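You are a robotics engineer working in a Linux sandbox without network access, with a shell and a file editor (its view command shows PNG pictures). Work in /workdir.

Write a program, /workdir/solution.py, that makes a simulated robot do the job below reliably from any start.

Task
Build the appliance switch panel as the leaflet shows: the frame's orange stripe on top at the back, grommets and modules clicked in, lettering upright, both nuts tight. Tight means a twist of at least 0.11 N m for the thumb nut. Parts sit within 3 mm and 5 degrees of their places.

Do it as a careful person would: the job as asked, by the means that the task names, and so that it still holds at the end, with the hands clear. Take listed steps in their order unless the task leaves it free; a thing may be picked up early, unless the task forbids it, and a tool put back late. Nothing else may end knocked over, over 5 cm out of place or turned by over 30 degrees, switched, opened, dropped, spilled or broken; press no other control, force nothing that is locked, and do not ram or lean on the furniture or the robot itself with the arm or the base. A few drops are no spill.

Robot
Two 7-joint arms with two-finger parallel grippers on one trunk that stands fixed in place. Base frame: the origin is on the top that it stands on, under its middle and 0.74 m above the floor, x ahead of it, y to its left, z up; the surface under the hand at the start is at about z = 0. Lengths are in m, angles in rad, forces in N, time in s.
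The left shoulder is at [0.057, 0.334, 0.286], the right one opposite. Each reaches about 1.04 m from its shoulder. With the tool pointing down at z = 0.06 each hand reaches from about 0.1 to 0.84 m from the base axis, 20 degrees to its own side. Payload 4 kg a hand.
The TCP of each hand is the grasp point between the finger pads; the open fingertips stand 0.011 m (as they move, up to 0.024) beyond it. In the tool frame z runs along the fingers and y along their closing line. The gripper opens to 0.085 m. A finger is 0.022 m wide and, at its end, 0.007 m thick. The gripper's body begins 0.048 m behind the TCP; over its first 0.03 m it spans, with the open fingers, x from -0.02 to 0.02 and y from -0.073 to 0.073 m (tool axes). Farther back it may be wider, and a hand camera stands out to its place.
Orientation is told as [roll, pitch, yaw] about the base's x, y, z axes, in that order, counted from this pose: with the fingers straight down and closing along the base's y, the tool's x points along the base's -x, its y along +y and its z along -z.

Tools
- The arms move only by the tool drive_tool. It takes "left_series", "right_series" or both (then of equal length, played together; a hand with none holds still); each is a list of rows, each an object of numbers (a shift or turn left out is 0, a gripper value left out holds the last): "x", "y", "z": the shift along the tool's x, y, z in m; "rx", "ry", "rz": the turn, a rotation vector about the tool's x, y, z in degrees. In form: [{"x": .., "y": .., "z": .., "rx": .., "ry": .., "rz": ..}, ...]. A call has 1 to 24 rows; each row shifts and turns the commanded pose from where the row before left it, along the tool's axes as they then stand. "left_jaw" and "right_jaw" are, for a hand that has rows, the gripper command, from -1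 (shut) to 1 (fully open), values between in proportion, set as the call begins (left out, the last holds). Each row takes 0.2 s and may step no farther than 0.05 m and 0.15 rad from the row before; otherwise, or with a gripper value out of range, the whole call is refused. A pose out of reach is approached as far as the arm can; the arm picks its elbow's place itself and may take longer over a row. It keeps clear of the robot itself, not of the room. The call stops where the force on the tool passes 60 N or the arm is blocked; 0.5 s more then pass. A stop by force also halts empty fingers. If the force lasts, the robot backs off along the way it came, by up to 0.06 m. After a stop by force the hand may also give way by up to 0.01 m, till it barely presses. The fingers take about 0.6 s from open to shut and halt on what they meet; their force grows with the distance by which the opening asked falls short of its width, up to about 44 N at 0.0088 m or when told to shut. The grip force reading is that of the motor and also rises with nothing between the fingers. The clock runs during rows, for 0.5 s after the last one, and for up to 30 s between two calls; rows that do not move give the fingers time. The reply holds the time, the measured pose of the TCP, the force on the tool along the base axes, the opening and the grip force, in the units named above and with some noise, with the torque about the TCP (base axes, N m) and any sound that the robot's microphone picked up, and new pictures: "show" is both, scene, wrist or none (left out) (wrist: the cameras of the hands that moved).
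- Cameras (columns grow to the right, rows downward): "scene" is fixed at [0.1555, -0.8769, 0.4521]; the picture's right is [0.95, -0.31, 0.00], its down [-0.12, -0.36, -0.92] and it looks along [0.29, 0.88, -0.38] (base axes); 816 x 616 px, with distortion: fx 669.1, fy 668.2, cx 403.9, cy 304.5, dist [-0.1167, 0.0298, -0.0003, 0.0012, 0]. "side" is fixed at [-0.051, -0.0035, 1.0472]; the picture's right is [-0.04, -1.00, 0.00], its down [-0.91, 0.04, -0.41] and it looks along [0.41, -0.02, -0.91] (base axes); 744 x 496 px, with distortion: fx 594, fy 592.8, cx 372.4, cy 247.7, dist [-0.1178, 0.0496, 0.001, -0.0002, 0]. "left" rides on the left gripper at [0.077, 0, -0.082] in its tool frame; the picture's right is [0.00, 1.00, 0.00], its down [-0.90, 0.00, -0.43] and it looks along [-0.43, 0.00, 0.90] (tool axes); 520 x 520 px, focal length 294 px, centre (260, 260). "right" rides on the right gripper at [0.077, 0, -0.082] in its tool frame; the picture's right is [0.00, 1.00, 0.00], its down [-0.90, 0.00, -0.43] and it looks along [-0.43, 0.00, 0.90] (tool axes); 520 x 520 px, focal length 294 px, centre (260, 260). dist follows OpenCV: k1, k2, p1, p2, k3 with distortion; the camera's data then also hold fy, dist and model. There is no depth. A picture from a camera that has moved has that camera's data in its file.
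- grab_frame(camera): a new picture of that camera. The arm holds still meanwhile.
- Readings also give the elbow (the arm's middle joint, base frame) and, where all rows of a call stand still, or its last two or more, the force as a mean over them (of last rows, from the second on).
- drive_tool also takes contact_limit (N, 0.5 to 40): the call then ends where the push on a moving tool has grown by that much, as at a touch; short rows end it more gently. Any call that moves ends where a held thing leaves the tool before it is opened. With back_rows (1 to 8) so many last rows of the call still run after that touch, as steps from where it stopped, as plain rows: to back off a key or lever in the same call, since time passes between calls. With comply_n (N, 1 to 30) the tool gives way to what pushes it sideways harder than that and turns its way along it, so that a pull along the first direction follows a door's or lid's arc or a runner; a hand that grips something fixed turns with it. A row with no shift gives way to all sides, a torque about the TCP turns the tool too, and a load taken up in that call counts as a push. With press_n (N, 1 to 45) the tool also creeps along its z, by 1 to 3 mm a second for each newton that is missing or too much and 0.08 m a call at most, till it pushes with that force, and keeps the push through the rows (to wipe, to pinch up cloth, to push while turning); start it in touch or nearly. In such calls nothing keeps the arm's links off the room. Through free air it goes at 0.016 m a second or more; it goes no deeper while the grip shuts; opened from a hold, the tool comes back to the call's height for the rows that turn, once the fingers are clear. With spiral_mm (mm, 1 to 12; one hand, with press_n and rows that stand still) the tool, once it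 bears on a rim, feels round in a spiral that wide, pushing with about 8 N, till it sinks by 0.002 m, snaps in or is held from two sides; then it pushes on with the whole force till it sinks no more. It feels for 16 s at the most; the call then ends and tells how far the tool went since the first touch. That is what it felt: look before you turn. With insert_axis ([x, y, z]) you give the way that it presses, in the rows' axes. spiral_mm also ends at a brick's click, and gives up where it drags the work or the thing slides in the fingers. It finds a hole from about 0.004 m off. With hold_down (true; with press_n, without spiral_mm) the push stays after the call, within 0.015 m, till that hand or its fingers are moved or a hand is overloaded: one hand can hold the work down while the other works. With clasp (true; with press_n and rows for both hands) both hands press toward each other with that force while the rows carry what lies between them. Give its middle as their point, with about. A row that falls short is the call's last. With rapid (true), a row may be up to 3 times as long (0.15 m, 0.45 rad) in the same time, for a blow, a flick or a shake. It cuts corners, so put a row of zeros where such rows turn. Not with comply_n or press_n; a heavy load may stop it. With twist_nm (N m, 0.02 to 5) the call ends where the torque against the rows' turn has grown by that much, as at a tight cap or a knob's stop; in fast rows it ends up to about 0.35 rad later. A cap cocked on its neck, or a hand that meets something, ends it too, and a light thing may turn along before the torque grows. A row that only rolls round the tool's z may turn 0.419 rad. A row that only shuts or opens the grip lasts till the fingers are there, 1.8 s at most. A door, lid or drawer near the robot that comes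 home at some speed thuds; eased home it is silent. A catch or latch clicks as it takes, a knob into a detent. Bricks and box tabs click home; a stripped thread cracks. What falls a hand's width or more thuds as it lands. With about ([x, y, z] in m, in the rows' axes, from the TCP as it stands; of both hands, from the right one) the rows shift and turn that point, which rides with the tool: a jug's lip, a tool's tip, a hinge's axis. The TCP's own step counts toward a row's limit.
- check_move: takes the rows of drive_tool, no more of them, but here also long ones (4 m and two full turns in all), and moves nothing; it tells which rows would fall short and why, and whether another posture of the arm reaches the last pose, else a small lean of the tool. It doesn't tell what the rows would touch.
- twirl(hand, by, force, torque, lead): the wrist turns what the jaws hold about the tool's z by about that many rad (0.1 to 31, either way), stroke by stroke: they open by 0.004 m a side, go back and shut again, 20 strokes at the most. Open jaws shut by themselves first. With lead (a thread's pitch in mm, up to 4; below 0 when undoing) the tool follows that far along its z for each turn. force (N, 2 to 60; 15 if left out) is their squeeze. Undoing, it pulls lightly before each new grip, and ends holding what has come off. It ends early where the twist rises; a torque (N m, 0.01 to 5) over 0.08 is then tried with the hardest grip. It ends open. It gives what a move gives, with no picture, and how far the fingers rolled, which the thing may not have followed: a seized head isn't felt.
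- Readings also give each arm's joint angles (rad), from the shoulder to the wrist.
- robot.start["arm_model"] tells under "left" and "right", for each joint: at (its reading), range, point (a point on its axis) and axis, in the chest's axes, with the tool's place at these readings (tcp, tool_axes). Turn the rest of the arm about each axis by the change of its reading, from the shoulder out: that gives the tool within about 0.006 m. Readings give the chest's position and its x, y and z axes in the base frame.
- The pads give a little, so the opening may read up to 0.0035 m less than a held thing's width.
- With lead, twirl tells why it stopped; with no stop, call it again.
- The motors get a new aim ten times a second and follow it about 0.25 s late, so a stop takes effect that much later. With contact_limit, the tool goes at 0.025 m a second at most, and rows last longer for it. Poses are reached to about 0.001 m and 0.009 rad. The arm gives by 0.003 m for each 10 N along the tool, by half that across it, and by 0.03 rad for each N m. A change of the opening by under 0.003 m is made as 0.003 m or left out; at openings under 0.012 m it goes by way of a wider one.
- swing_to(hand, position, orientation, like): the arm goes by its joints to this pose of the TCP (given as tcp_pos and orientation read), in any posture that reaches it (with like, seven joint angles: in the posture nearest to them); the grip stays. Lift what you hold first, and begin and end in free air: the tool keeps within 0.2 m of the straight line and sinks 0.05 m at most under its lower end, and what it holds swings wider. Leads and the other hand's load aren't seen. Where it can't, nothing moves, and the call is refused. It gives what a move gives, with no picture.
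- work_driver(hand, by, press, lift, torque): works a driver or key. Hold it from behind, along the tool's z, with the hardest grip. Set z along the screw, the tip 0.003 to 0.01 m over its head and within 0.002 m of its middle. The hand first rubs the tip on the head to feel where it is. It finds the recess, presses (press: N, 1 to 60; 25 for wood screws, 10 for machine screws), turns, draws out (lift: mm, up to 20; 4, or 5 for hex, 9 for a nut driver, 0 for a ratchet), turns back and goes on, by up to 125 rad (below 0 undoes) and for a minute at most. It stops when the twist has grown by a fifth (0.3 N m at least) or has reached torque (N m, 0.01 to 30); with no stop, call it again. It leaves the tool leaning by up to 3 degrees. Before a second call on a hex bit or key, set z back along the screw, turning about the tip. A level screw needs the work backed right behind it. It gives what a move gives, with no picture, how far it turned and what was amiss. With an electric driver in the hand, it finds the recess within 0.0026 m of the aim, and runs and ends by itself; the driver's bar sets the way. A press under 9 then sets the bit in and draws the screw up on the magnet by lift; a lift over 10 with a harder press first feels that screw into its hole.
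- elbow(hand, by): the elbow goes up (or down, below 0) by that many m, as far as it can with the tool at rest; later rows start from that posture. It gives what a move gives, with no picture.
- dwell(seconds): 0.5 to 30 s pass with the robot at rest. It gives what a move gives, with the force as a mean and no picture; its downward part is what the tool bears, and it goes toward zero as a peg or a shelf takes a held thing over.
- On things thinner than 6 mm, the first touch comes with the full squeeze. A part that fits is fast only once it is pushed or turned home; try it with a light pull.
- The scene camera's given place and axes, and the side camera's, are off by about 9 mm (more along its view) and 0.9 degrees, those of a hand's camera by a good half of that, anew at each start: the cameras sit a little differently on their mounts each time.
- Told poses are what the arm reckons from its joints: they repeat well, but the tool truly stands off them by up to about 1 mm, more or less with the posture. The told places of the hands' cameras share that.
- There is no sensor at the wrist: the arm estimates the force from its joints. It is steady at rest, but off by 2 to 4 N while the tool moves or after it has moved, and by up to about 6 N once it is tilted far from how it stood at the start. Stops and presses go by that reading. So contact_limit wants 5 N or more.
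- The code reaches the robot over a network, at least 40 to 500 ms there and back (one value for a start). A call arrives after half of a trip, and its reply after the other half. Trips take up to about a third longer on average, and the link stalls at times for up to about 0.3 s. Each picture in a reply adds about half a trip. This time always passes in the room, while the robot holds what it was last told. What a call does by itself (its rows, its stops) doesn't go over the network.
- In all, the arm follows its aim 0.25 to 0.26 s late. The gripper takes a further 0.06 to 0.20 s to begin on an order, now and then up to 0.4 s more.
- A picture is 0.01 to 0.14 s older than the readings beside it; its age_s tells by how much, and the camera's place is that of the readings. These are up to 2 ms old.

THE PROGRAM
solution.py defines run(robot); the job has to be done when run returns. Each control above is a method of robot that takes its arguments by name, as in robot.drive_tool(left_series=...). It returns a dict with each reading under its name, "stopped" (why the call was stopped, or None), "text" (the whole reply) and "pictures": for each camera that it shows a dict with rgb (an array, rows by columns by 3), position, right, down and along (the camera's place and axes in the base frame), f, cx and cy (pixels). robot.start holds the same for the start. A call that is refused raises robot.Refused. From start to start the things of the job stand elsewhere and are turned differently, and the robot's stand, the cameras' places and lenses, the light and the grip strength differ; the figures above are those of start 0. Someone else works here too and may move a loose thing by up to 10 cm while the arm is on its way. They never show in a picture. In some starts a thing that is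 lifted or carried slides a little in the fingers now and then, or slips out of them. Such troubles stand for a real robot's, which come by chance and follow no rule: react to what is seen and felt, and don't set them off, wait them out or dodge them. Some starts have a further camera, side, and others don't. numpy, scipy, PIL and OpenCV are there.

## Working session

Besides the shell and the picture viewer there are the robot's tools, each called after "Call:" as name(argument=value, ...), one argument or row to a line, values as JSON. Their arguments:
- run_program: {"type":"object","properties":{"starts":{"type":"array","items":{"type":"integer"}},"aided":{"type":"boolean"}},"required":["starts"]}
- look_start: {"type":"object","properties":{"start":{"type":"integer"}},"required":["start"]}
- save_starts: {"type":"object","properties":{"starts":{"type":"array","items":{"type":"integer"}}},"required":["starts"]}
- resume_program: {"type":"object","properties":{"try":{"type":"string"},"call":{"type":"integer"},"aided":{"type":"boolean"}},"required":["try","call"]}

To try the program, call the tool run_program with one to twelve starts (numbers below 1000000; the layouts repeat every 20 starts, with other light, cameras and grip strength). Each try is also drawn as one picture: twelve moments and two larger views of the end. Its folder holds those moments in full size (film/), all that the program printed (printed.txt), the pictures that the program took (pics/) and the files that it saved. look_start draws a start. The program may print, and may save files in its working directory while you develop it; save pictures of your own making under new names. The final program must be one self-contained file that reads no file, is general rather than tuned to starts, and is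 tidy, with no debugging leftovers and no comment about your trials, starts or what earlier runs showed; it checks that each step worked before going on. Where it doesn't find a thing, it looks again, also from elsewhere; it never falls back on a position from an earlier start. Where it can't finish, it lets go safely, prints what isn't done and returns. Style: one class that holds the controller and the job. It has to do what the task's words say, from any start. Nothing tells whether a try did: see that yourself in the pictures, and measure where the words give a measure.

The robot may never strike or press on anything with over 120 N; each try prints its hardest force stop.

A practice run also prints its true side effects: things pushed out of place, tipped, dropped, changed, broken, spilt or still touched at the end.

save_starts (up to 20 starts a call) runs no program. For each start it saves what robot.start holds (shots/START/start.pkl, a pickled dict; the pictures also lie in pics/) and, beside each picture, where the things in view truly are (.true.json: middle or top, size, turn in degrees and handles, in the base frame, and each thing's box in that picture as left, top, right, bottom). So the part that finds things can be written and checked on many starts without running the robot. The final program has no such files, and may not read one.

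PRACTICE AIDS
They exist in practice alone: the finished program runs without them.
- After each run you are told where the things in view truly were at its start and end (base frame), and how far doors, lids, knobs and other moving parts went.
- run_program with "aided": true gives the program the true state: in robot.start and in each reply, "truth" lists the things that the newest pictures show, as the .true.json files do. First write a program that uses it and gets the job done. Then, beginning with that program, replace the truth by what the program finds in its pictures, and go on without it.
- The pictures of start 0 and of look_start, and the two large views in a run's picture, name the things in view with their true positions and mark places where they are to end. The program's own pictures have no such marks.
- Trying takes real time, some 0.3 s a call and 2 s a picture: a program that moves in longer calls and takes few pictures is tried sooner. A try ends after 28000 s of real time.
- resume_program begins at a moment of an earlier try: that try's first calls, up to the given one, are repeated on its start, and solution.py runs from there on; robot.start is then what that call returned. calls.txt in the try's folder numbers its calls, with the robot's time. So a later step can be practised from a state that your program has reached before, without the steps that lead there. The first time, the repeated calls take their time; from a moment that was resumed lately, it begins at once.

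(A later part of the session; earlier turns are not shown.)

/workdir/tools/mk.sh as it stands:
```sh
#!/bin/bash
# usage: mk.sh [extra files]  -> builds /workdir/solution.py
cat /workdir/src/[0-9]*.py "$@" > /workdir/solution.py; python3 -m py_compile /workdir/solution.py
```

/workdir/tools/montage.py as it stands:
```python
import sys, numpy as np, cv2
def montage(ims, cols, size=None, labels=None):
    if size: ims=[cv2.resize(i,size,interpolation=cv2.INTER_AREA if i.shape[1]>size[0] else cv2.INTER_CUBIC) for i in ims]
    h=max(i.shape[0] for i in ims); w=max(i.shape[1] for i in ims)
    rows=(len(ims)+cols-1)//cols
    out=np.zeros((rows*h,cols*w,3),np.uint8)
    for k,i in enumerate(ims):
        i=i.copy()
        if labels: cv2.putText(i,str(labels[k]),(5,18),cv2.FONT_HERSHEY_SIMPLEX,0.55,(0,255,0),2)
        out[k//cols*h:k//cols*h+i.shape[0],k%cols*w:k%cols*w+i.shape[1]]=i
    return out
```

```bash
cd /workdir; cat src/7_map.py src/8_pick.py
```

```text
    # ------------------------------------------------------------ the map of the bench

    def survey(self):
        """Finds the box, calibrates both cameras on it and finds the parts."""
        panel = self.find_box()
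        standing, views = self.fixtures, []
        self.furnish(standing, panel, 0, 80)
        for hand in HANDS[::-1]:
            some = self.calibrate(hand, panel, 0) or self.calibrate(hand, panel, 0.5)
            if not some:
                raise RuntimeError(f'the {hand} camera could not be matched with the box')
            views += some
        self.furnish(standing, self.panel['left'], self.leaflet_middle(views), 6)
        for view in views:
            self.observe(view)
        self.search(lambda: not any(map(self.missing, KEY_PAINT)))

    def furnish(self, standing, panel, middle, margin):
        """Puts the box, the leaflet and the wall on the map."""
        half = LEAFLET_WIDTH / 2 + margin
        self.fixtures, self.wall = np.vstack([standing, boxes(panel, BOX_ROOM)]), boxes(panel, WALL)
        self.leaflet = boxes(panel @ SLOPE, [(middle - half, middle + half, 0, 150, 0, 330)])

    def leaflet_middle(self, views):
        """How far to the right of the box the leaflet stands."""
        xs = np.arange(-320, 321, 2.0)
        points = np.stack(np.meshgrid(xs, 0, np.arange(6, 90, 4.0), indexing='ij'), 3)[:, 0]
        paper = np.zeros(len(xs))
        for view in views:
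            pixels, depth = project(view, moved(self.panel[view.hand] @ SLOPE, points))
            printed = np.maximum(likeness(view, WHITE), likeness(view, BRASS)) - likeness(view, BENCH)
            paper += (pick_from(printed * ~view.hidden, pixels) * (depth > 1)).sum(1)
        span = LEAFLET_WIDTH // 2 + 1
        return xs[np.convolve(paper, np.ones(span), 'valid').argmax() + span // 2]

    def missing(self, kind):
        """How many parts of a kind are neither fitted, nor held, nor on the map."""
        known = self.parts + self.fitted + [self.held] * bool(self.held)
        return sum(step[0] == kind for step in STEPS) - sum(part.kind == kind for part in known)

    def search(self, found, first=()):
        """Looks over the bench, then once more from other sides, until a condition is met."""
        panel = self.panel['left']
        lookouts = [moved(panel, np.array([x, y, 0.0])) for x, y in LOOKOUTS]
        along = bearing(panel[:3, 0])
        for distance, headings in ((320, (0, np.pi, -QUARTER)), (260, (QUARTER, 2.4, 0.7, -2.4, -0.7))):
            for target in list(first) + lookouts:
                for hand in sorted(HANDS, key=lambda hand: abs(np.linalg.norm(target - self.arms[hand].shoulder) - 400)):
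                    if found():
                        return True
                    view = self.look(hand, target, distance, along + np.array(headings))
                    if view:
                        self.observe(view)
                        break
        return found()

    def forget(self, part):
        self.parts = [other for other in self.parts if other is not part]

    def observe(self, view, but=None):
        """Brings the map up to date with a view."""
        for part in [part for part in self.parts if part is not but]:
            self.review(view, part)
        for kind in KEY_PAINT:
            if any(self.missing(other) > 0 for other in look_alikes(kind)):
                self.discover(view, kind)
        pixels, depth = project(view, BENCH_GRID)
        self.free |= (pick_from(likeness(view, BENCH) * ~view.hidden, pixels) > 0.6) & (depth > 1) & (depth < 450)

    def unblocked(self, view, kind, where, but=None):
        """A view that is aware of all the things in front of a part."""
        return behind(view, np.vstack([self.obstacles(but), self.load(view.tool)]), SHAPES[kind], where)

    def review(self, view, part, closely=False):
        """Checks a part of the map against a view, and tells whether it was seen."""
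        model = SHAPES[part.kind]
        middle = moved(part.where, model.middle)
        pixel, depth = project(view, middle)
        if not 60 < depth < 430 or np.abs(pixel - view.centre).max() > view.centre[0]:
            return False
        view = self.unblocked(view, part.kind, part.where, part)
        expected = appraise(view, part.kind, part.where)
        if expected.shown < (0.35 if part.kind in OUTLINES else 0.6):
            return False
        found = refit(view, part.kind, part.where)
        if not found.sound or closely and part.kind not in OUTLINES:
            at = middle * (1, 1, 0) + part.level * Z
            others = [other for other in candidates(view, part.kind, at) if other.score > found.score + 0.03
                      and np.linalg.norm(other.middle - middle) < 0.8 * model.radius + 8 and other.shown > 0.5]
            found = best_of([found] + others)
        if not found.sound:
            part.doubts += (expected.shown > 0.8) * (2 if found.match < 0.4 and found.edges < 0.5 else 0.5)
            if part.doubts > 1:
                self.forget(part)
            return False
        distance, angle = apart(found.where, part.where)
        if found.depth < part.depth * 1.1 or closely or distance > 5 and found.shown > 0.85:
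            part.where, part.depth = found.where, found.depth
            part.sense *= angle < 0.5
        part.doubts = 0
        self.identify(view, part, found)
        return True

    def discover(self, view, kind, level=0):
        """Adds the parts of a kind that a view shows and the map lacks."""
        model = SHAPES[kind]
        taken = footprint(view, np.vstack([self.obstacles(), self.load(view.tool)]), 1)
        for at in seeds(view, kind, level, taken)[:2 if kind in OUTLINES else 6]:
            if project(view, at)[1] > 430 or np.linalg.norm(at - self.panel[view.hand][:3, 3]) > 620:
                continue
            clear = self.unblocked(view, kind, pose(at))
            found = best_of(candidates(clear, kind, at))
            if found and found.sound and found.shown > (0.7 if kind in OUTLINES else 0.8):
                core = boxes(found.where, model.middle[:, None] + (model.span - model.middle[:, None]) * 0.6)
                if clearance(core, self.obstacles()) > 0:
                    part = Record(kind=kind, where=found.where, depth=found.depth, level=level, doubts=0, sense=0,
                                  votes=dict.fromkeys(look_alikes(kind), 0) | {kind: 0.01})
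                    self.identify(clear, part, found)
                    self.parts.append(part)

    @staticmethod
    def identify(view, part, found):
        """Adds what a view says about a part's colour and about which way round it is."""
        weight = (150 / found.depth) ** 2
        if len(found.head) > 30:
            for kind in part.votes:
                like = pick_from(likeness(view, KEY_PAINT[kind]), found.head).mean()
                shiny = kind == 'fuse module' and dark_headed(view, found.where)
                part.votes['black rocker' if shiny else kind] += like * weight * min(len(found.head) / 400, 1)
            part.kind = max(part.votes, key=part.votes.get)
        if part.kind in HANDED:
            same, other = (appraise(view, part.kind, where).score for where in (found.where, found.where @ HALF_TURN))
            part.sense += (same - other) * weight
            if part.sense < 0:
                part.where, part.sense = part.where @ HALF_TURN, -part.sense

    # ------------------------------------------------------------ planning

    def crowding(self, hand, tool, width, room):
        """How cramped the way down to a pose is for the open hand: 0 with room to spare, inf where it is blocked."""
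        if lowest(hand_boxes(tool, width + PLAY)) < 0.3 or not self.links_clear(self.posture(hand, tool).joints):
            return np.inf
        least = min(clearance(hand_boxes(lifted(tool, height), width + PLAY), room, 8) for height in (0, 25, 50, 75))
        return (8 - least) * 0.4 if least > 1 else 20 - 4 * least if least > -3 else np.inf

    @staticmethod
    def hover(kind, tool):
        """The pose over a grip from which the part is looked at."""
        return lifted(tool, 110 if kind in OUTLINES else 75)

    def approach(self, hand, kind, at, grip):
        """The easier way round for a held part to wait over its seat, as its strain, the turn and the hand's pose."""
        ways = []
        for spin in (np.eye(4), HALF_TURN)[:1 if kind in HANDED else 2]:
            seated = self.panel[hand] @ pose(at) @ spin @ grip
            waiting = lifted(seated, (108 if kind == 'cover' else 97) - at[2])
            ways.append((self.strain(hand, seated) + self.strain(hand, waiting), spin, waiting))
        return min(ways, key=lambda way: way[0] + 0.1 * apart(way[2], self.tool(hand))[1])

    def plans(self, part, at):
        """The ways to take up a part, either to fit it at once or to set it down better first.

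        Their costs leave out the crowding and the place to set it down; the latter will cost no less than ahead.
        """
        kind, upright = part.kind, part.where[2, 2] > 0.93
        for spin in np.radians(range(0, 180, 30)) if kind in ROUND and upright else [0]:
            where = part.where @ pose(axes=turn(spin * Z))
            grips = [(True, *grip) for grip in seat_grips(kind) if upright and at]
            grips += [(False, *grip) for grip in waist_grips(kind, where)] if kind not in OUTLINES else []
            for direct, grip, width, cost in grips:
                tool = where @ grip
                ahead = 0 if direct or can_rest(kind, FLAT, grip, width) else 9
                for hand in HANDS:
                    total = cost + self.strain(hand, tool) + self.strain(hand, self.hover(kind, tool))
                    total += 0.7 * (hand in self.parked) + (self.approach(hand, kind, at, grip)[0] if direct else 7)
                    if total < np.inf:
                        yield Record(part=part, hand=hand, direct=direct, grip=grip, width=width, tool=tool,
                                     cost=total, ahead=ahead)

    def best_plan(self, parts, at):
        """The cheapest plan for any of some parts, or one of endless cost."""
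        best = Record(cost=np.inf)
        plans = [plan for part in parts for plan in self.plans(part, at)]
        for plan in sorted(plans, key=lambda plan: plan.cost + plan.ahead):
            if plan.cost + plan.ahead + 1 > best.cost:
                break
            plan.cost += self.crowding(plan.hand, plan.tool, plan.width, self.obstacles(plan.part))
            if plan.cost + plan.ahead + 1 < best.cost:
                plan.cost += 0 if plan.direct else self.landing(plan.hand, plan.part, plan.grip, plan.width)[0]
                best = min(best, plan, key=lambda plan: plan.cost)
        return best

    def choose(self, kind, at):
        """The next thing to take up for a step: a part of its kind, or one that is in the way of it."""
        known = self.parts
        wanted = [part for part in known if part.kind == kind]
        wanted = [part for part in wanted if part.level > FLOOR_TOP - 1] or wanted
        best = self.best_plan(wanted, at)
        for other in known if best.cost > 25 else []:
            if other.kind not in OUTLINES and any(0 < apart(other.where, part.where)[0] < 120 for part in wanted):
                self.parts = [part for part in known if part is not other]
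                freed = self.best_plan([part for part in wanted if part is not other], at)
                self.parts = known
                clearing = self.best_plan([other], None) if freed.cost + 10 < best.cost else None
                if clearing and clearing.cost < 25:
                    return clearing
        if best.cost == np.inf:
            raise RuntimeError(f'no hand can take the {kind}')
        return best

    def spots(self, hand, part):
        """Clear places on the bench from which a hand can take a part straight down, each with its cost."""
        size = 31 if part.kind in OUTLINES else 13
        clear = cv2.erode(np.uint8(self.free), np.ones((size, size), np.uint8), borderValue=0)
        room, panel, found = self.obstacles(part), self.panel[hand][:3, 3], []
        for spot in BENCH_GRID[::7, ::7][clear[::7, ::7] > 0]:
            if np.linalg.norm(spot - panel) < 400 and all(np.linalg.norm(spot - at) > 150 for at in self.rests):
                tool = pose(spot + 50 * Z, hand_axes(bearing(spot - self.arms[hand].shoulder) + QUARTER))
                cost = self.strain(hand, tool) + np.linalg.norm(spot - (panel + part.where[:3, 3]) / 2) / 300
                spare = clearance(boxes(pose(spot), [(-2.8 * size, 2.8 * size) * 2 + (0, 150)]), room)
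                if cost < 6 and spare > 5:
                    found.append((cost + (30 - spare) / 40, spot))
        return sorted(found, key=lambda entry: entry[0])[:50]

    def landing(self, hand, part, grip, width):
        """The cost and the pose of the best way to set a part down, with the grip that is to follow in mind."""
        kind, room, spots, choices = part.kind, self.obstacles(part), self.spots(hand, part), []
        for down in RESTS.get(family(kind), [FLAT]):
            if down[2] > 0.5 or not can_rest(kind, down, grip, width):
                continue
            turned = [laid(SHAPES[kind], down, angle, np.zeros(3)) for angle in np.radians(range(0, 360, 20))]
            sequels = list(seat_grips(kind)) if down == FLAT else [
                sequel for sequel in waist_grips(kind, turned[0]) if can_rest(kind, FLAT, *sequel[:2])]
            for spot_cost, spot in spots:
                for where in (pose(spot) @ where for where in turned):
                    tool = where @ grip
                    cost = spot_cost + 9 * (down != FLAT) + 2 * (1 + tool[2, 2]) + self.strain(hand, tool)
                    if cost < np.inf:
                        cost += self.strain(hand, lifted(tool, 60)) + 0.2 * apart(tool, part.where @ grip)[1]
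                        choices.append((cost, where, sequels))
        best = np.inf, None
        for cost, where, sequels in sorted(choices, key=lambda choice: choice[0])[:500]:
            if cost + 1 > best[0]:
                break
            cost += self.prospect(where, sequels, room)
            if cost < best[0] and self.crowding(hand, where @ grip, width + 10, room) == 0:
                best = cost, where
        return best

    def prospect(self, where, grips, room):
        """The cost of the best of some grips on a part that lay in a pose."""
        ways = [(cost + self.strain(hand, where @ grip), hand, where @ grip, width)
                for grip, width, cost in grips for hand in HANDS]
        ways = sorted((way for way in ways if way[0] < 20), key=lambda way: way[0])[:2]
        return min((cost + self.crowding(*way, room) for cost, *way in ways), default=np.inf)

    # ------------------------------------------------------------ taking up and setting down

    def pick(self, plan, at):
        """Looks at a part from close by, then takes it up."""
        hand, part, kind = plan.hand, plan.part, plan.part.kind
        hover = self.hover(kind, plan.tool)

        def setback(reason):
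            self.refused.append((hand, hover))
            return Setback(reason)

        if not self.travel(hand, hover, plan.width + PLAY):
            raise setback(f'the {hand} hand found no way to the {kind}')
        view = self.photo(hand)
        if not self.review(view, part, closely=True):
            self.forget(part)
            self.lost = Record(kind=kind, at=plan.tool[:3, 3], fell=part.level > 15)
            self.observe(view)
            raise setback(f'the {kind} was not where it had been seen')
        self.observe(view, but=part)
        alike = [other for other in self.plans(part, at) if (np.array(apart(other.tool, plan.tool)) < (25, 0.3)).all()
                 and (other.hand, other.direct, other.width) == (hand, plan.direct, plan.width)]
        plan = min(alike, key=lambda other: other.cost + 9 * apart(other.tool, plan.tool)[1] + other.ahead
                   + self.crowding(hand, other.tool, other.width, self.obstacles(part)), default=None)
        if part.kind != kind or not plan or self.crowding(hand, plan.tool, plan.width, self.obstacles(part)) == np.inf:
            raise Setback(f'the {kind} looked different from close by')
        if not self.reaches(hand, [lifted(plan.tool, 45), plan.tool]):
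            raise setback(f'the {hand} hand cannot reach down to the {kind}')
        if self.follow(hand, [lifted(plan.tool, 45)]) or self.follow(hand, [plan.tool], contact_limit=10):
            raise setback(f'the fingers met something on the way to the {kind}')
        self.settle(hand, plan.tool)
        self.set_gap(hand, 0)
        if not -4.5 < self.gap(hand) - plan.width < 2:
            self.set_gap(hand, max(self.gap(hand), plan.width) + PLAY)
            raise Setback(f'the fingers did not close on the {kind} as they should')
        self.forget(part)
        if kind in OUTLINES:
            self.rests.append(part.where[:3, 3])
        self.held, part.hand, part.grip, part.width = part, hand, plan.grip, plan.width

    def inspect(self):
        """Looks how the held part sits between the pads, and gives the view."""
        part = self.held
        view = self.photo(part.hand)
        model, where = SHAPES[part.kind], view.tool @ inverse(part.grip)
        firm = pad_freedom(view.tool, where, part.width)
        loose = firm * np.array([[1.5], [4], [1], [3], [1.2], [3]])

        def support(where):
            return edge_support(view, model, where)

        best = align([view], model, where, firm, (3, 2, 1.5, 1, 1))
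        tried = [align([view], model, where, loose, (5, 3, 2))]
        if support(best) < 0.62:
            tried += [align([view], model, nudged(where, (0, tilt, 0, across, 0, along) @ loose), loose, (5, 3, 2))
                      for tilt in (0, -3, 3, -6, 6) for across in (0, -1.5, 1.5) for along in (0, -3, 3, 6)]
        slid = align([view], model, max(tried, key=support), loose, (2, 1.5, 1, 1))
        if support(slid) > support(best) + 0.09:
            best = slid
        found = appraise(view, part.kind, best)
        if found.edges > 0.4:
            part.where = best
            self.identify(view, part, found)
            part.grip = inverse(part.where) @ view.tool
        return view

    def set_down(self):
        """Sets the held part down on a clear place, as well as its grip allows."""
        part, hand = self.held, self.held.hand
        for _ in range(5):
            where = self.landing(hand, part, part.grip, part.width)[1]
            if where is None:
                break
            if not self.travel(hand, lifted(where @ part.grip, 60)):
                continue
            view = self.inspect()
            self.observe(view)
            where = min((where, where @ HALF_TURN), key=lambda where: apart(where @ part.grip, view.tool)[1])
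            goal = where @ part.grip
            if lowest(hand_boxes(goal, part.width)) < 0:
                continue
            if clearance(self.body(goal, part.width + PLAY), self.obstacles()) < 3 or not self.reaches(hand, [goal]):
                self.refused.append((hand, view.tool))
                continue
            self.touch_down(goal)
            part.where, part.level, part.depth, part.doubts = where, 0, np.inf, 0
            self.parts.append(part)
            return
        self.let_go()

    def let_go(self):
        """Lowers the held part to the bench as it hangs, and leaves it to settle and be found again."""
        part, hand = self.held, self.held.hand
        heading = split_axes(self.tool(hand)[:3, :3])[1]
        goals = [pose(spot, hand_axes(heading + spin)) for _, spot in self.spots(hand, part)[:20:4] for spin in (0, 2, -2)]
        goals = [lifted(goal, 1.5 - lowest(self.body(goal, part.width))) for goal in goals]
        for goal in goals:
            if self.crowding(hand, goal, part.width, self.obstacles()) < 2 and self.travel(hand, lifted(goal, 60)):
                self.touch_down(goal)
                self.lost = Record(kind=part.kind, at=goal[:3, 3], fell=False)
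                return
        raise RuntimeError(f'no place was found to set the {part.kind} down')

    def touch_down(self, goal):
        hand = self.held.hand
        if not self.follow(hand, [lifted(goal, 12)], contact_limit=15):
            self.follow(hand, [lifted(goal, -1.5)], contact_limit=8)
        self.release(60)

    def release(self, height):
        part, self.held = self.held, None
        self.set_gap(part.hand, part.width + 7)
        self.rise(part.hand, height)
```

```bash
cd /workdir; cat src/9_fit.py tools/debug.py tools/dev.py
```

```text
    # ------------------------------------------------------------ fitting

    def seat_in(self, view, kind, at):
        """A part's seat, corrected by how the things that form it show in a view."""
        panel = self.panel[view.hand]
        bases = [('box', (0, 0, 0), 0.8)]
        if kind in ROCKERS + CARRIERS + ['fuse module']:
            bases = [('frame', (0, 0, RIM_TOP), 1.2)] + [('fuse module', (*at[:2], 44), 0.5)] * (kind in CARRIERS)
        for base, place, slack in bases:
            model, where = SHAPES[base], panel @ pose(place)
            others = [self.room_of(part) for part in self.fitted if apart(part.where, where)[0] > 5]
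            clear = behind(view, np.vstack(others + [self.load(view.tool)]), model, where)
            freedom = np.diag([0.001, 0.001, 0.006, slack, slack, 0.1])
            where = align([clear], model, where, freedom, (3, 2, 1.5, 1, 1))
            if edge_support(clear, model, where) > 0.45:
                panel = where @ inverse(pose(place))
        return panel @ pose(at)

    def take_aim(self, kind, at):
        """Brings the held part over its seat, and gives the seat as the hand's camera sees it."""
        part, hand = self.held, self.held.hand
        view = None
        for _ in range(6):
            strain, spin, waiting = self.approach(hand, kind, at, part.grip)
            if part.kind != kind:
                raise Setback(f'the {kind} in the hand turned out to be a {part.kind}')
            if strain >= 40 or -waiting[2, 2] < (0.9 if kind in OUTLINES else 0.98):
                raise Setback(f'the {kind} cannot be fitted in this grip')
            distance, angle = apart(self.tool(hand), waiting)
            if view and distance < 4 and angle < 0.06:
                return self.seat_in(view, kind, at) @ spin
            view = None
            if distance < 25 and angle < 0.3:
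                self.follow(hand, [waiting])
                view = self.inspect()
            elif self.travel(hand, waiting):
                view = self.inspect()
        raise Setback(f'the {kind} could not be brought over its seat')

    def lower(self, hand, goal, entry):
        """Lowers the held part straight into its seat until it touches, and gives how high it then stands."""
        self.follow(hand, [lifted(goal, self.tool(hand)[2, 3] - goal[2, 3])])
        if not self.follow(hand, [lifted(goal, entry + 3)], contact_limit=10):
            self.settle(hand, lifted(goal, entry + 3), 0.25)
            self.follow(hand, [lifted(goal, -1.5)], contact_limit=8)
        return self.tool(hand)[2, 3] - goal[2, 3]

    def press(self, hand, goal, force, **options):
        """Pushes the held part straight down, and gives how high it then stands."""
        downward = [float(value) for value in -self.tool(hand)[2, :3]]
        if options:
            options['insert_axis'] = downward
        self.play(hand, [STILL] * 6, press_n=force, **options)
        return self.tool(hand)[2, 3] - goal[2, 3]

    def insert(self, kind, at):
        """Puts the held part into its seat and drives it home, and gives the seat."""
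        hand, (entry, force) = self.held.hand, ENTRIES[family(kind)]
        entry -= at[2]
        for attempt in range(4):
            seat = self.take_aim(kind, at)
            goal = seat @ self.held.grip
            self.heard = ''
            rise = self.lower(hand, goal, entry)
            if attempt and entry - 2.5 < rise < entry + 2.5:
                rise = self.press(hand, goal, force, spiral_mm=3)
            if rise < entry - 2.5 or kind == 'grommet' and rise < entry + 1:
                if kind == 'nut':
                    return seat
                for _ in range(2):
                    if 'snap' not in self.heard and (rise > 0.7 or force > 20):
                        rise = self.press(hand, goal, force)
                    if 'snap' in self.heard or rise < 1.2 and force < 45:
                        return seat
                if rise < 0.7:
                    return seat
            self.rise(hand, entry + 12 - rise)
        raise Setback(f'the {kind} would not go into its seat')

    def lay_on(self, kind, at):
        """Lowers the cover until the fingers all but touch the carriers; they and the studs guide it the rest of the way."""
        hand = self.held.hand
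        seat = self.take_aim(kind, at)
        goal = seat @ self.held.grip
        tips = np.vstack([box_corners(box) for box in hand_boxes(goal, self.held.width)[[0, 3]]])
        goal = lifted(goal, CARRIER_TOP + 0.8 - tips[:, 2].min())
        self.follow(hand, [lifted(goal, 8)])
        self.settle(hand, lifted(goal, 8), 0.25)
        self.follow(hand, [goal], contact_limit=8)
        return seat

    def tighten(self, seat):
        """Runs the held nut down its stud, until a fresh grip no longer turns it and it shows on the cover."""
        nut, self.held = self.held, None
        hand = nut.hand
        for angle in [3] + [12] * 9:
            stopped = self.note(self.robot.twirl(hand=hand, by=angle, force=15, torque=NUT_TORQUE, lead=0.4))
            firm = 'torque' in (stopped or '') and abs(self.reading['fingers rolled']) < 0.5
            self.set_gap(hand, nut.width + 8)
            axes = hand_axes(split_axes(self.tool(hand)[:3, :3])[1])
            self.settle(hand, pose((*seat[:2, 3], self.panel[hand][2, 3] + NUT_GRIP + finger_length(nut.width)), axes))
            if firm and self.seen_in_seat(hand, nut, seat):
                self.held = nut
                return
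        raise RuntimeError('a nut would not run down its stud')

    def seen_in_seat(self, hand, part, seat):
        """Looks whether a part sits in its seat, and notes its pose."""
        view = self.photo(hand)
        clear = self.unblocked(view, part.kind, seat)
        freedom = np.diag([0.02, 0.02, 0.02, 1, 1, 2])
        found = appraise(clear, part.kind, align([clear], SHAPES[part.kind], seat, freedom, (5, 3, 2, 1.5, 1, 1)))
        part.where, part.level, part.depth, part.doubts = found.where, seat[2, 3], np.inf, 0
        distance, angle = apart(found.where, seat)
        return found.edges > 0.4 and distance < 3 and angle < 0.06

    def fit(self, kind, at):
        """Fits the held part, lets go and looks that it stays."""
        part, hand = self.held, self.held.hand
        seat = self.lay_on(kind, at) if kind == 'cover' else self.insert(kind, at)
        if kind == 'nut':
            self.tighten(seat)
        self.release(max(150 - self.tool(hand)[2, 3], 45))
        if not self.seen_in_seat(hand, part, seat) and kind != 'nut':
            self.parts.append(part)
            raise Setback(f'the {kind} does not sit as it should')
        self.fitted.append(part)

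    # ------------------------------------------------------------ the job

    def step(self, kind, at):
        """Finds a part of a kind and fits it, however often it has to be set down or found again."""
        self.refused = []
        for _ in range(24):
            try:
                if self.held:
                    self.set_down()
                if self.lost:
                    self.recover()
                if not self.search(lambda: any(part.kind == kind for part in self.parts)):
                    raise RuntimeError(f'no {kind} was found')
                plan = self.choose(kind, at)
                self.pick(plan, at if plan.direct else None)
                if plan.direct:
                    return self.fit(kind, at)
            except Setback as setback:
                print(f'Trying again, since {setback}.')
                self.back_off()
        raise RuntimeError(f'the {kind} could not be fitted')

    def recover(self):
        """Looks for a part that has gone astray, beginning where it last was."""
        lost, self.lost = self.lost, None
        self.search(lambda: self.missing(lost.kind) <= 0, [lost.at * (1, 1, 0)])

    def back_off(self):
        for hand in set(HANDS) - self.parked:
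            with suppress(Setback):
                if self.tool(hand)[2, 3] < 120:
                    self.rise(hand, 130 - self.tool(hand)[2, 3])

    def build(self):
        try:
            self.survey()
            for kind, at in STEPS[len(self.fitted):]:
                self.step(kind, at)
            print('The panel is built.')
        except (RuntimeError, self.robot.Refused) as error:
            print(f'Stopped, since {error}. Not fitted:', ', '.join(kind for kind, _ in STEPS[len(self.fitted):]))
        self.withdraw()

    def withdraw(self):
        """Puts down what is still held and takes both hands away."""
        with suppress(Setback, RuntimeError, self.robot.Refused):
            self.refused = []
            if self.held:
                self.let_go()
        with suppress(Setback, self.robot.Refused):
            self.back_off()
            for hand in HANDS:
                self.park(hand)


def run(robot):
    PanelBuilder(robot).build()


def run(robot):
    import time, pickle, traceback, zlib
    import sys; OUT = sys.stdout; sys.stdout = open('dbg.txt', 'w', buffering=1)
    np.set_printoptions(precision=1, suppress=True, linewidth=200)
    RES = globals().get('RESUME')
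    if RES:
        D = pickle.load(open('/workdir/runs/%s/log.pkl' % RES[0], 'rb')); l = D['log'][RES[1]]; s = l['state']
        b = PanelBuilder(Record(start=D['start'])); b.robot = robot; b.reading = robot.start; b.mount = D['mount']; b.panel = D['panel']; b.free = D['free']
        b.parts = [Record(**p) for p in s['parts']]; b.fitted = [Record(**p) for p in s['fitted']]; b.held = s['held'] and Record(**s['held']); b.fixtures = s['fixtures']
        for k, v in s.get('more', {}).items(): setattr(b, k, v)
        if b.lost: b.lost = Record(**b.lost)
        if 'more' not in s: b.parked = {HANDS[l['hand'] == 'left']}
        b.survey = lambda: None; START = D['start']
    else: b = PanelBuilder(robot); START = dict(robot.start)
    LOG = []; t0 = time.time(); c0 = time.process_time(); tag = ['']
    def P(*a): print('%4.0f' % b.reading['time'], *a)
    def wrap(name, after=None, before=None):
        f = getattr(b, name)
        def g(*a, **k):
            old = tag[0]; tag[0] = name
            pre = before(*a, **k) if before else None
            try: r = f(*a, **k)
            finally: tag[0] = old
            if after: after(r, pre, *a, **k)
            return r
        setattr(b, name, g)
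    def snap(): return dict(parts=[dict(vars(p)) for p in b.parts], fitted=[dict(vars(p)) for p in b.fitted], held=b.held and dict(vars(b.held)), fixtures=b.fixtures, more=dict(parked=set(b.parked), rests=list(b.rests), bench_tint=dict(b.bench_tint), lost=b.lost and dict(vars(b.lost)), wall=b.wall, leaflet=b.leaflet))
    ph = b.photo
    def photo(hand):
        v = ph(hand)
        LOG.append(dict(tag=tag[0], hand=hand, png=cv2.imencode('.png', np.uint8(v.rgb))[1], focal=v.focal, tool=v.tool, gap=b.gap(hand), t=b.reading['time'], truth=b.reading.get('truth'), state=snap()))
        return v
    b.photo = photo
    def dlt(A, B):
        d = inverse(A) @ B
        return '%s %s' % (d[:3, 3], np.degrees(turn_vector(d[:3, :3])))
    def desc(p): return '%s@%s^%.1f' % (p.kind, p.where[:2, 3].round().astype(int), p.where[2, 2])
    wrap('survey', lambda r, pre: P('SURVEY', len(LOG), 'pics, panel', b.panel['left'][:3, 3], b.panel['right'][:3, 3], 'missing', {k: b.missing(k) for k in KEY_PAINT if b.missing(k)}, 'real %.0f' % (time.time() - t0)))
    wrap('choose', lambda r, pre, kind, at: P('PLAN', kind, r and '%s %s %s cost %.1f lean %.0f' % (desc(r.part), r.hand, 'direct' if r.direct else 'STAGE', r.cost, np.degrees(np.arccos(min(-r.tool[2, 2], 1))))))
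    wrap('pick', lambda r, pre, plan, at: P('  picked gap %.1f' % b.gap(plan.hand), 'moved %.1f' % apart(pre, plan.part.where)[0], '#%d' % (len(LOG) - 1)), lambda plan, at: plan.part.where)
    wrap('inspect', lambda v, pre: P('  inhand', dlt(inverse(pre), inverse(b.held.grip)), 'e%.2f' % edge_support(v, SHAPES[b.held.kind], v.tool @ inverse(b.held.grip)), '#%d' % (len(LOG) - 1)), lambda: b.held.grip)
    wrap('seat_in', lambda r, pre, view, kind, at: P('  seat', dlt(b.panel[view.hand] @ pose(at), r)))
    wrap('lower', lambda r, pre, hand, goal, entry: P('  lower rise %.1f' % r, (b.tool(hand) - goal)[:2, 3], b.heard, str(b.reading['stopped'])[:30]))
    wrap('press', lambda r, pre, hand, goal, force, **o: P('  press', o, 'rise %.1f' % r, (b.tool(hand) - goal)[:2, 3], b.heard, str(b.reading['stopped'])[:60]))
    wrap('seen_in_seat', lambda r, pre, hand, part, seat: P('  SEATED' if r else '  NOT SEATED', dlt(seat, part.where), '#%d' % (len(LOG) - 1)))
    wrap('set_down', lambda r, pre: P('  set down', desc(b.parts[-1])))
    wrap('untwist', lambda r, pre, hand: P('  untwist', hand, r, np.array(b.reading[hand + '_joint angles'])))
    wrap('raise_elbow', lambda r, pre, hand: P('  elbow', hand, pre, np.array(b.reading[hand + '_joint angles'])), lambda hand: np.array(b.reading[hand + '_joint angles']))
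    wrap('cross', lambda r, pre, hand, goal, gap=None: r or P('  no route', hand, goal[:3, 3], goal[:3, 2], np.array(b.reading[hand + '_joint angles'])))
    wrap('let_go', lambda r, pre: P('  let go'))
    wrap('recover', lambda r, pre: P('  recovered', pre.kind, pre.at, b.missing(pre.kind), [desc(p) for p in b.parts if p.kind == pre.kind]), lambda: b.lost)
    wrap('look')
    tw = robot.twirl
    def twirl(**k):
        r = tw(**k); print('     twirl', r['fingers rolled'], r['strokes'], r['stopped'], 'z %.1f' % (1000 * r[k['hand'] + '_tcp_pos'][2]), r.get('heard')); return r
    robot.twirl = twirl
    CALLS = []
    def logged(name):
        f = getattr(robot, name)
        def g(**k):
            r = f(**k); CALLS.append((name, tag[0], k, {a: v for a, v in r.items() if a not in ('pictures', 'text') or (a == 'text' and name == 'check_move')})); return r
        setattr(robot, name, g)
    for name in ('drive_tool', 'check_move', 'swing_to', 'elbow', 'twirl'): logged(name)
    cm = robot.check_move
    def chk(**k):
        r = cm(**k)
        if 'fall short' in r['text']: P('  check', tag[0], r['text'][:150])
        return r
    robot.check_move = chk
    nt = b.note
    def note(reply):
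        s = nt(reply)
        if s and tag[0] not in ('lower', 'set_down') and 'twist' not in s: P('  stop in', tag[0], s[:110])
        if reply.get('heard') and tag[0] not in ('lower', 'press'): P('  heard in', tag[0], reply['heard'])
        return s
    b.note = note
    try: globals().get('EXPERIMENT', lambda b, P: b.build())(b, P)
    except Exception: traceback.print_exc(file=__import__('sys').stdout)
    finally:
        P('END fitted', len(b.fitted), 'pics', len(LOG), 'real %.0f cpu %.0f' % (time.time() - t0, time.process_time() - c0))
        sys.stdout = OUT; print('fitted', len(b.fitted))
        pickle.dump(dict(log=LOG, calls=CALLS, start=START, mount=b.mount, panel=b.panel, free=b.free, state=snap()), open('log.pkl', 'wb'))
import sys,pickle,json,time,glob,os; sys.path.insert(0,'/workdir/tools')
import numpy as np, cv2
from montage import montage
np.set_printoptions(precision=2,suppress=True,linewidth=170)
src=''.join(open(f).read() for f in sorted(glob.glob('/workdir/src/[0-9]*.py')))
open('/tmp/sol_dev.py','w').write(src); sys.path.insert(0,'/tmp')
from sol_dev import *
def over(view,items,size=240,pad=8,box=None,hidden=None):
    uv=[visible_edges(view,SHAPES[k] if isinstance(k,str) else k,T).pixels for k,T in items]
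    uv=np.vstack(uv) if uv else np.zeros((0,2))
    if box is None:
        if not len(uv): box=(260,260,520)
        else: c=(uv.max(0)+uv.min(0))/2; box=(c[0],c[1],np.ptp(uv,axis=0).max()+2*pad)
    k=size/box[2]; A=np.array([[-k,0,size/2+k*box[0]],[0,-k,size/2+k*box[1]]])
    im=cv2.warpAffine(np.clip(view.rgb[...,::-1],0,255).astype('u1'),A,(size,size),flags=cv2.INTER_CUBIC)
    im=(255*(im/255.)**0.8).astype('u1')
    for q in uv@A[:,:2].T+A[:,2]: cv2.circle(im,tuple(int(round(a*8)) for a in q),6,(255,0,255),-1,cv2.LINE_AA,3)
    return im
def save(ims,cols,labels=None,name='a',size=None): cv2.imwrite(f'/workdir/view/{name}.png',montage(ims,cols,size,labels))
def rawview(p):
    A=Rotation.from_matrix(np.stack([p['right'],p['down'],p['along']],1)).as_matrix()
    v=Record(rgb=p['rgb'].astype('f4'),camera=pose(np.array(p['position'])*1000,A),focal=p['f'],centre=np.array([259.5,259.5]),likeness={})
    v.hidden=np.zeros((520,520),bool); v.hidden[305:,:160]=1; v.hidden[305:,360:]=1; v.hidden[470:]=1
    v.tints=tints(v.rgb); uv=np.stack(np.meshgrid(np.arange(0,520.,4),np.arange(0,520.,4)),-1); P=ground(v,uv,0)
    m=(P[...,0]>100)&(P[...,0]<580)&(abs(P[...,1])<550)&~v.hidden[::4,::4]; v.bench=np.median(v.tints[::4,::4][m],0)
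    return v
def truthpose(t):
    n=t['name'];k=[k for k in SHAPES if all(w in n for w in k.split())][0]
    if 'rocker' in n: k=' '.join(n.split()[:2])
    if 'carrier' in n: k=n.split()[0]+' carrier'
    c=np.array(t['centre'])*1000;y=np.radians(t['yaw'])
    R=turn(Z*y) if t['tilt']<45 else turn(Z*(y+np.pi))@turn(Y*np.radians(t['tilt']))
    return k,pose(c-R@SHAPES[k].middle,R)
def show(c): return '%s %s yaw %.0f up %.2f shown %.2f match %.2f leak %.2f worth %.2f edges %.2f'%(c.kind,np.round(c.where[:3,3]),np.degrees(bearing(c.where[:3,0] if abs(c.where[2,2])>.7 else c.where[:3,2])),c.where[2,2],c.shown,c.match,c.leak,c.worth,c.edges)
COLS=np.array([(120,140,160),(255,255,255),(128,128,0),(255,0,0),(0,230,230),(0,160,0),(40,40,40),(0,0,255),(30,60,120),(0,140,200),(150,80,150),(0,100,255),(255,0,255),(255,200,170),(90,90,90)],'u1')
def classes(v,paints=(BENCH,WHITE,BLUE,YELLOW,GREEN,BLACK,RED,BROWN,BRASS,SLATE,ORANGE,BOARD)):
    L=np.stack([likeness(v,p) for p in paints],2); im=COLS[np.array(paints)[L.argmax(2)]].copy(); im[L.max(2)<0.5]=(0,255,128); im[v.hidden]//=3
    return im[::-1,::-1].copy()
def load(run):
    D=pickle.load(open(f'/workdir/runs/{run}/log.pkl','rb')); b=PanelBuilder(Record(start=D['start'])); b.mount=D['mount']; b.panel=D['panel']; b.free=D['free']
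    return b,D
def dview(b,l): return b.develop(l['hand'],l['rgb'],l['focal'],l['tool'],l['gap'])
def drawboxes(im,v,B,col=(0,255,0)):
    for bx in B:
        P,d=project(v,box_corners(bx))
        for i in range(8):
            for k in (1,2,4):
                if not i&k and d[i]>1 and d[i|k]>1: cv2.line(im,tuple(int(a) for a in P[i]),tuple(int(a) for a in P[i|k]),col,1)
    return im
def bgr(v): return np.ascontiguousarray(v.rgb[...,::-1].astype('u1'))
def state(b,l):
    s=l['state']; b.parts=[Record(**p) for p in s['parts']]; b.fitted=[Record(**p) for p in s['fitted']]; b.held=s['held'] and Record(**s['held']); b.fixtures=s['fixtures']; m=s.get('more',{}); b.parked=m.get('parked',set()); b.rests=m.get('rests',[])
    if 'wall' in m: b.wall,b.leaflet=m['wall'],m['leaflet']
    else: b.wall=boxes(b.panel['left'],WALL); b.leaflet=s['fixtures'][-1:]; b.fixtures=s['fixtures'][1:-1]
    return b.develop(l['hand'],cv2.imdecode(l['png'],1),l['focal'],l['tool'],l['gap'])
```

```bash
cd /workdir; export OMP_NUM_THREADS=1; tools/mk.sh tools/debug.py; nproc; free -g; ls /tmp/*.py | head -50
```

```text
1
               total        used        free      shared  buff/cache   available
Mem:               3           0           3           0           0           3
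Swap:              0           0           0
/tmp/a.py
/tmp/an.py
/tmp/c.py
/tmp/c2.py
/tmp/c3.py
/tmp/c4.py
/tmp/c5.py
/tmp/c6.py
/tmp/c7.py
/tmp/ev.py
/tmp/exp.py
/tmp/g.py
/tmp/ih.py
/tmp/k1.py
/tmp/kin.py
/tmp/lf.py
/tmp/mp.py
/tmp/n.py
/tmp/p2.py
/tmp/p3.py
/tmp/pl.py
/tmp/sol_dev.py
/tmp/t.py
/tmp/v.py
```

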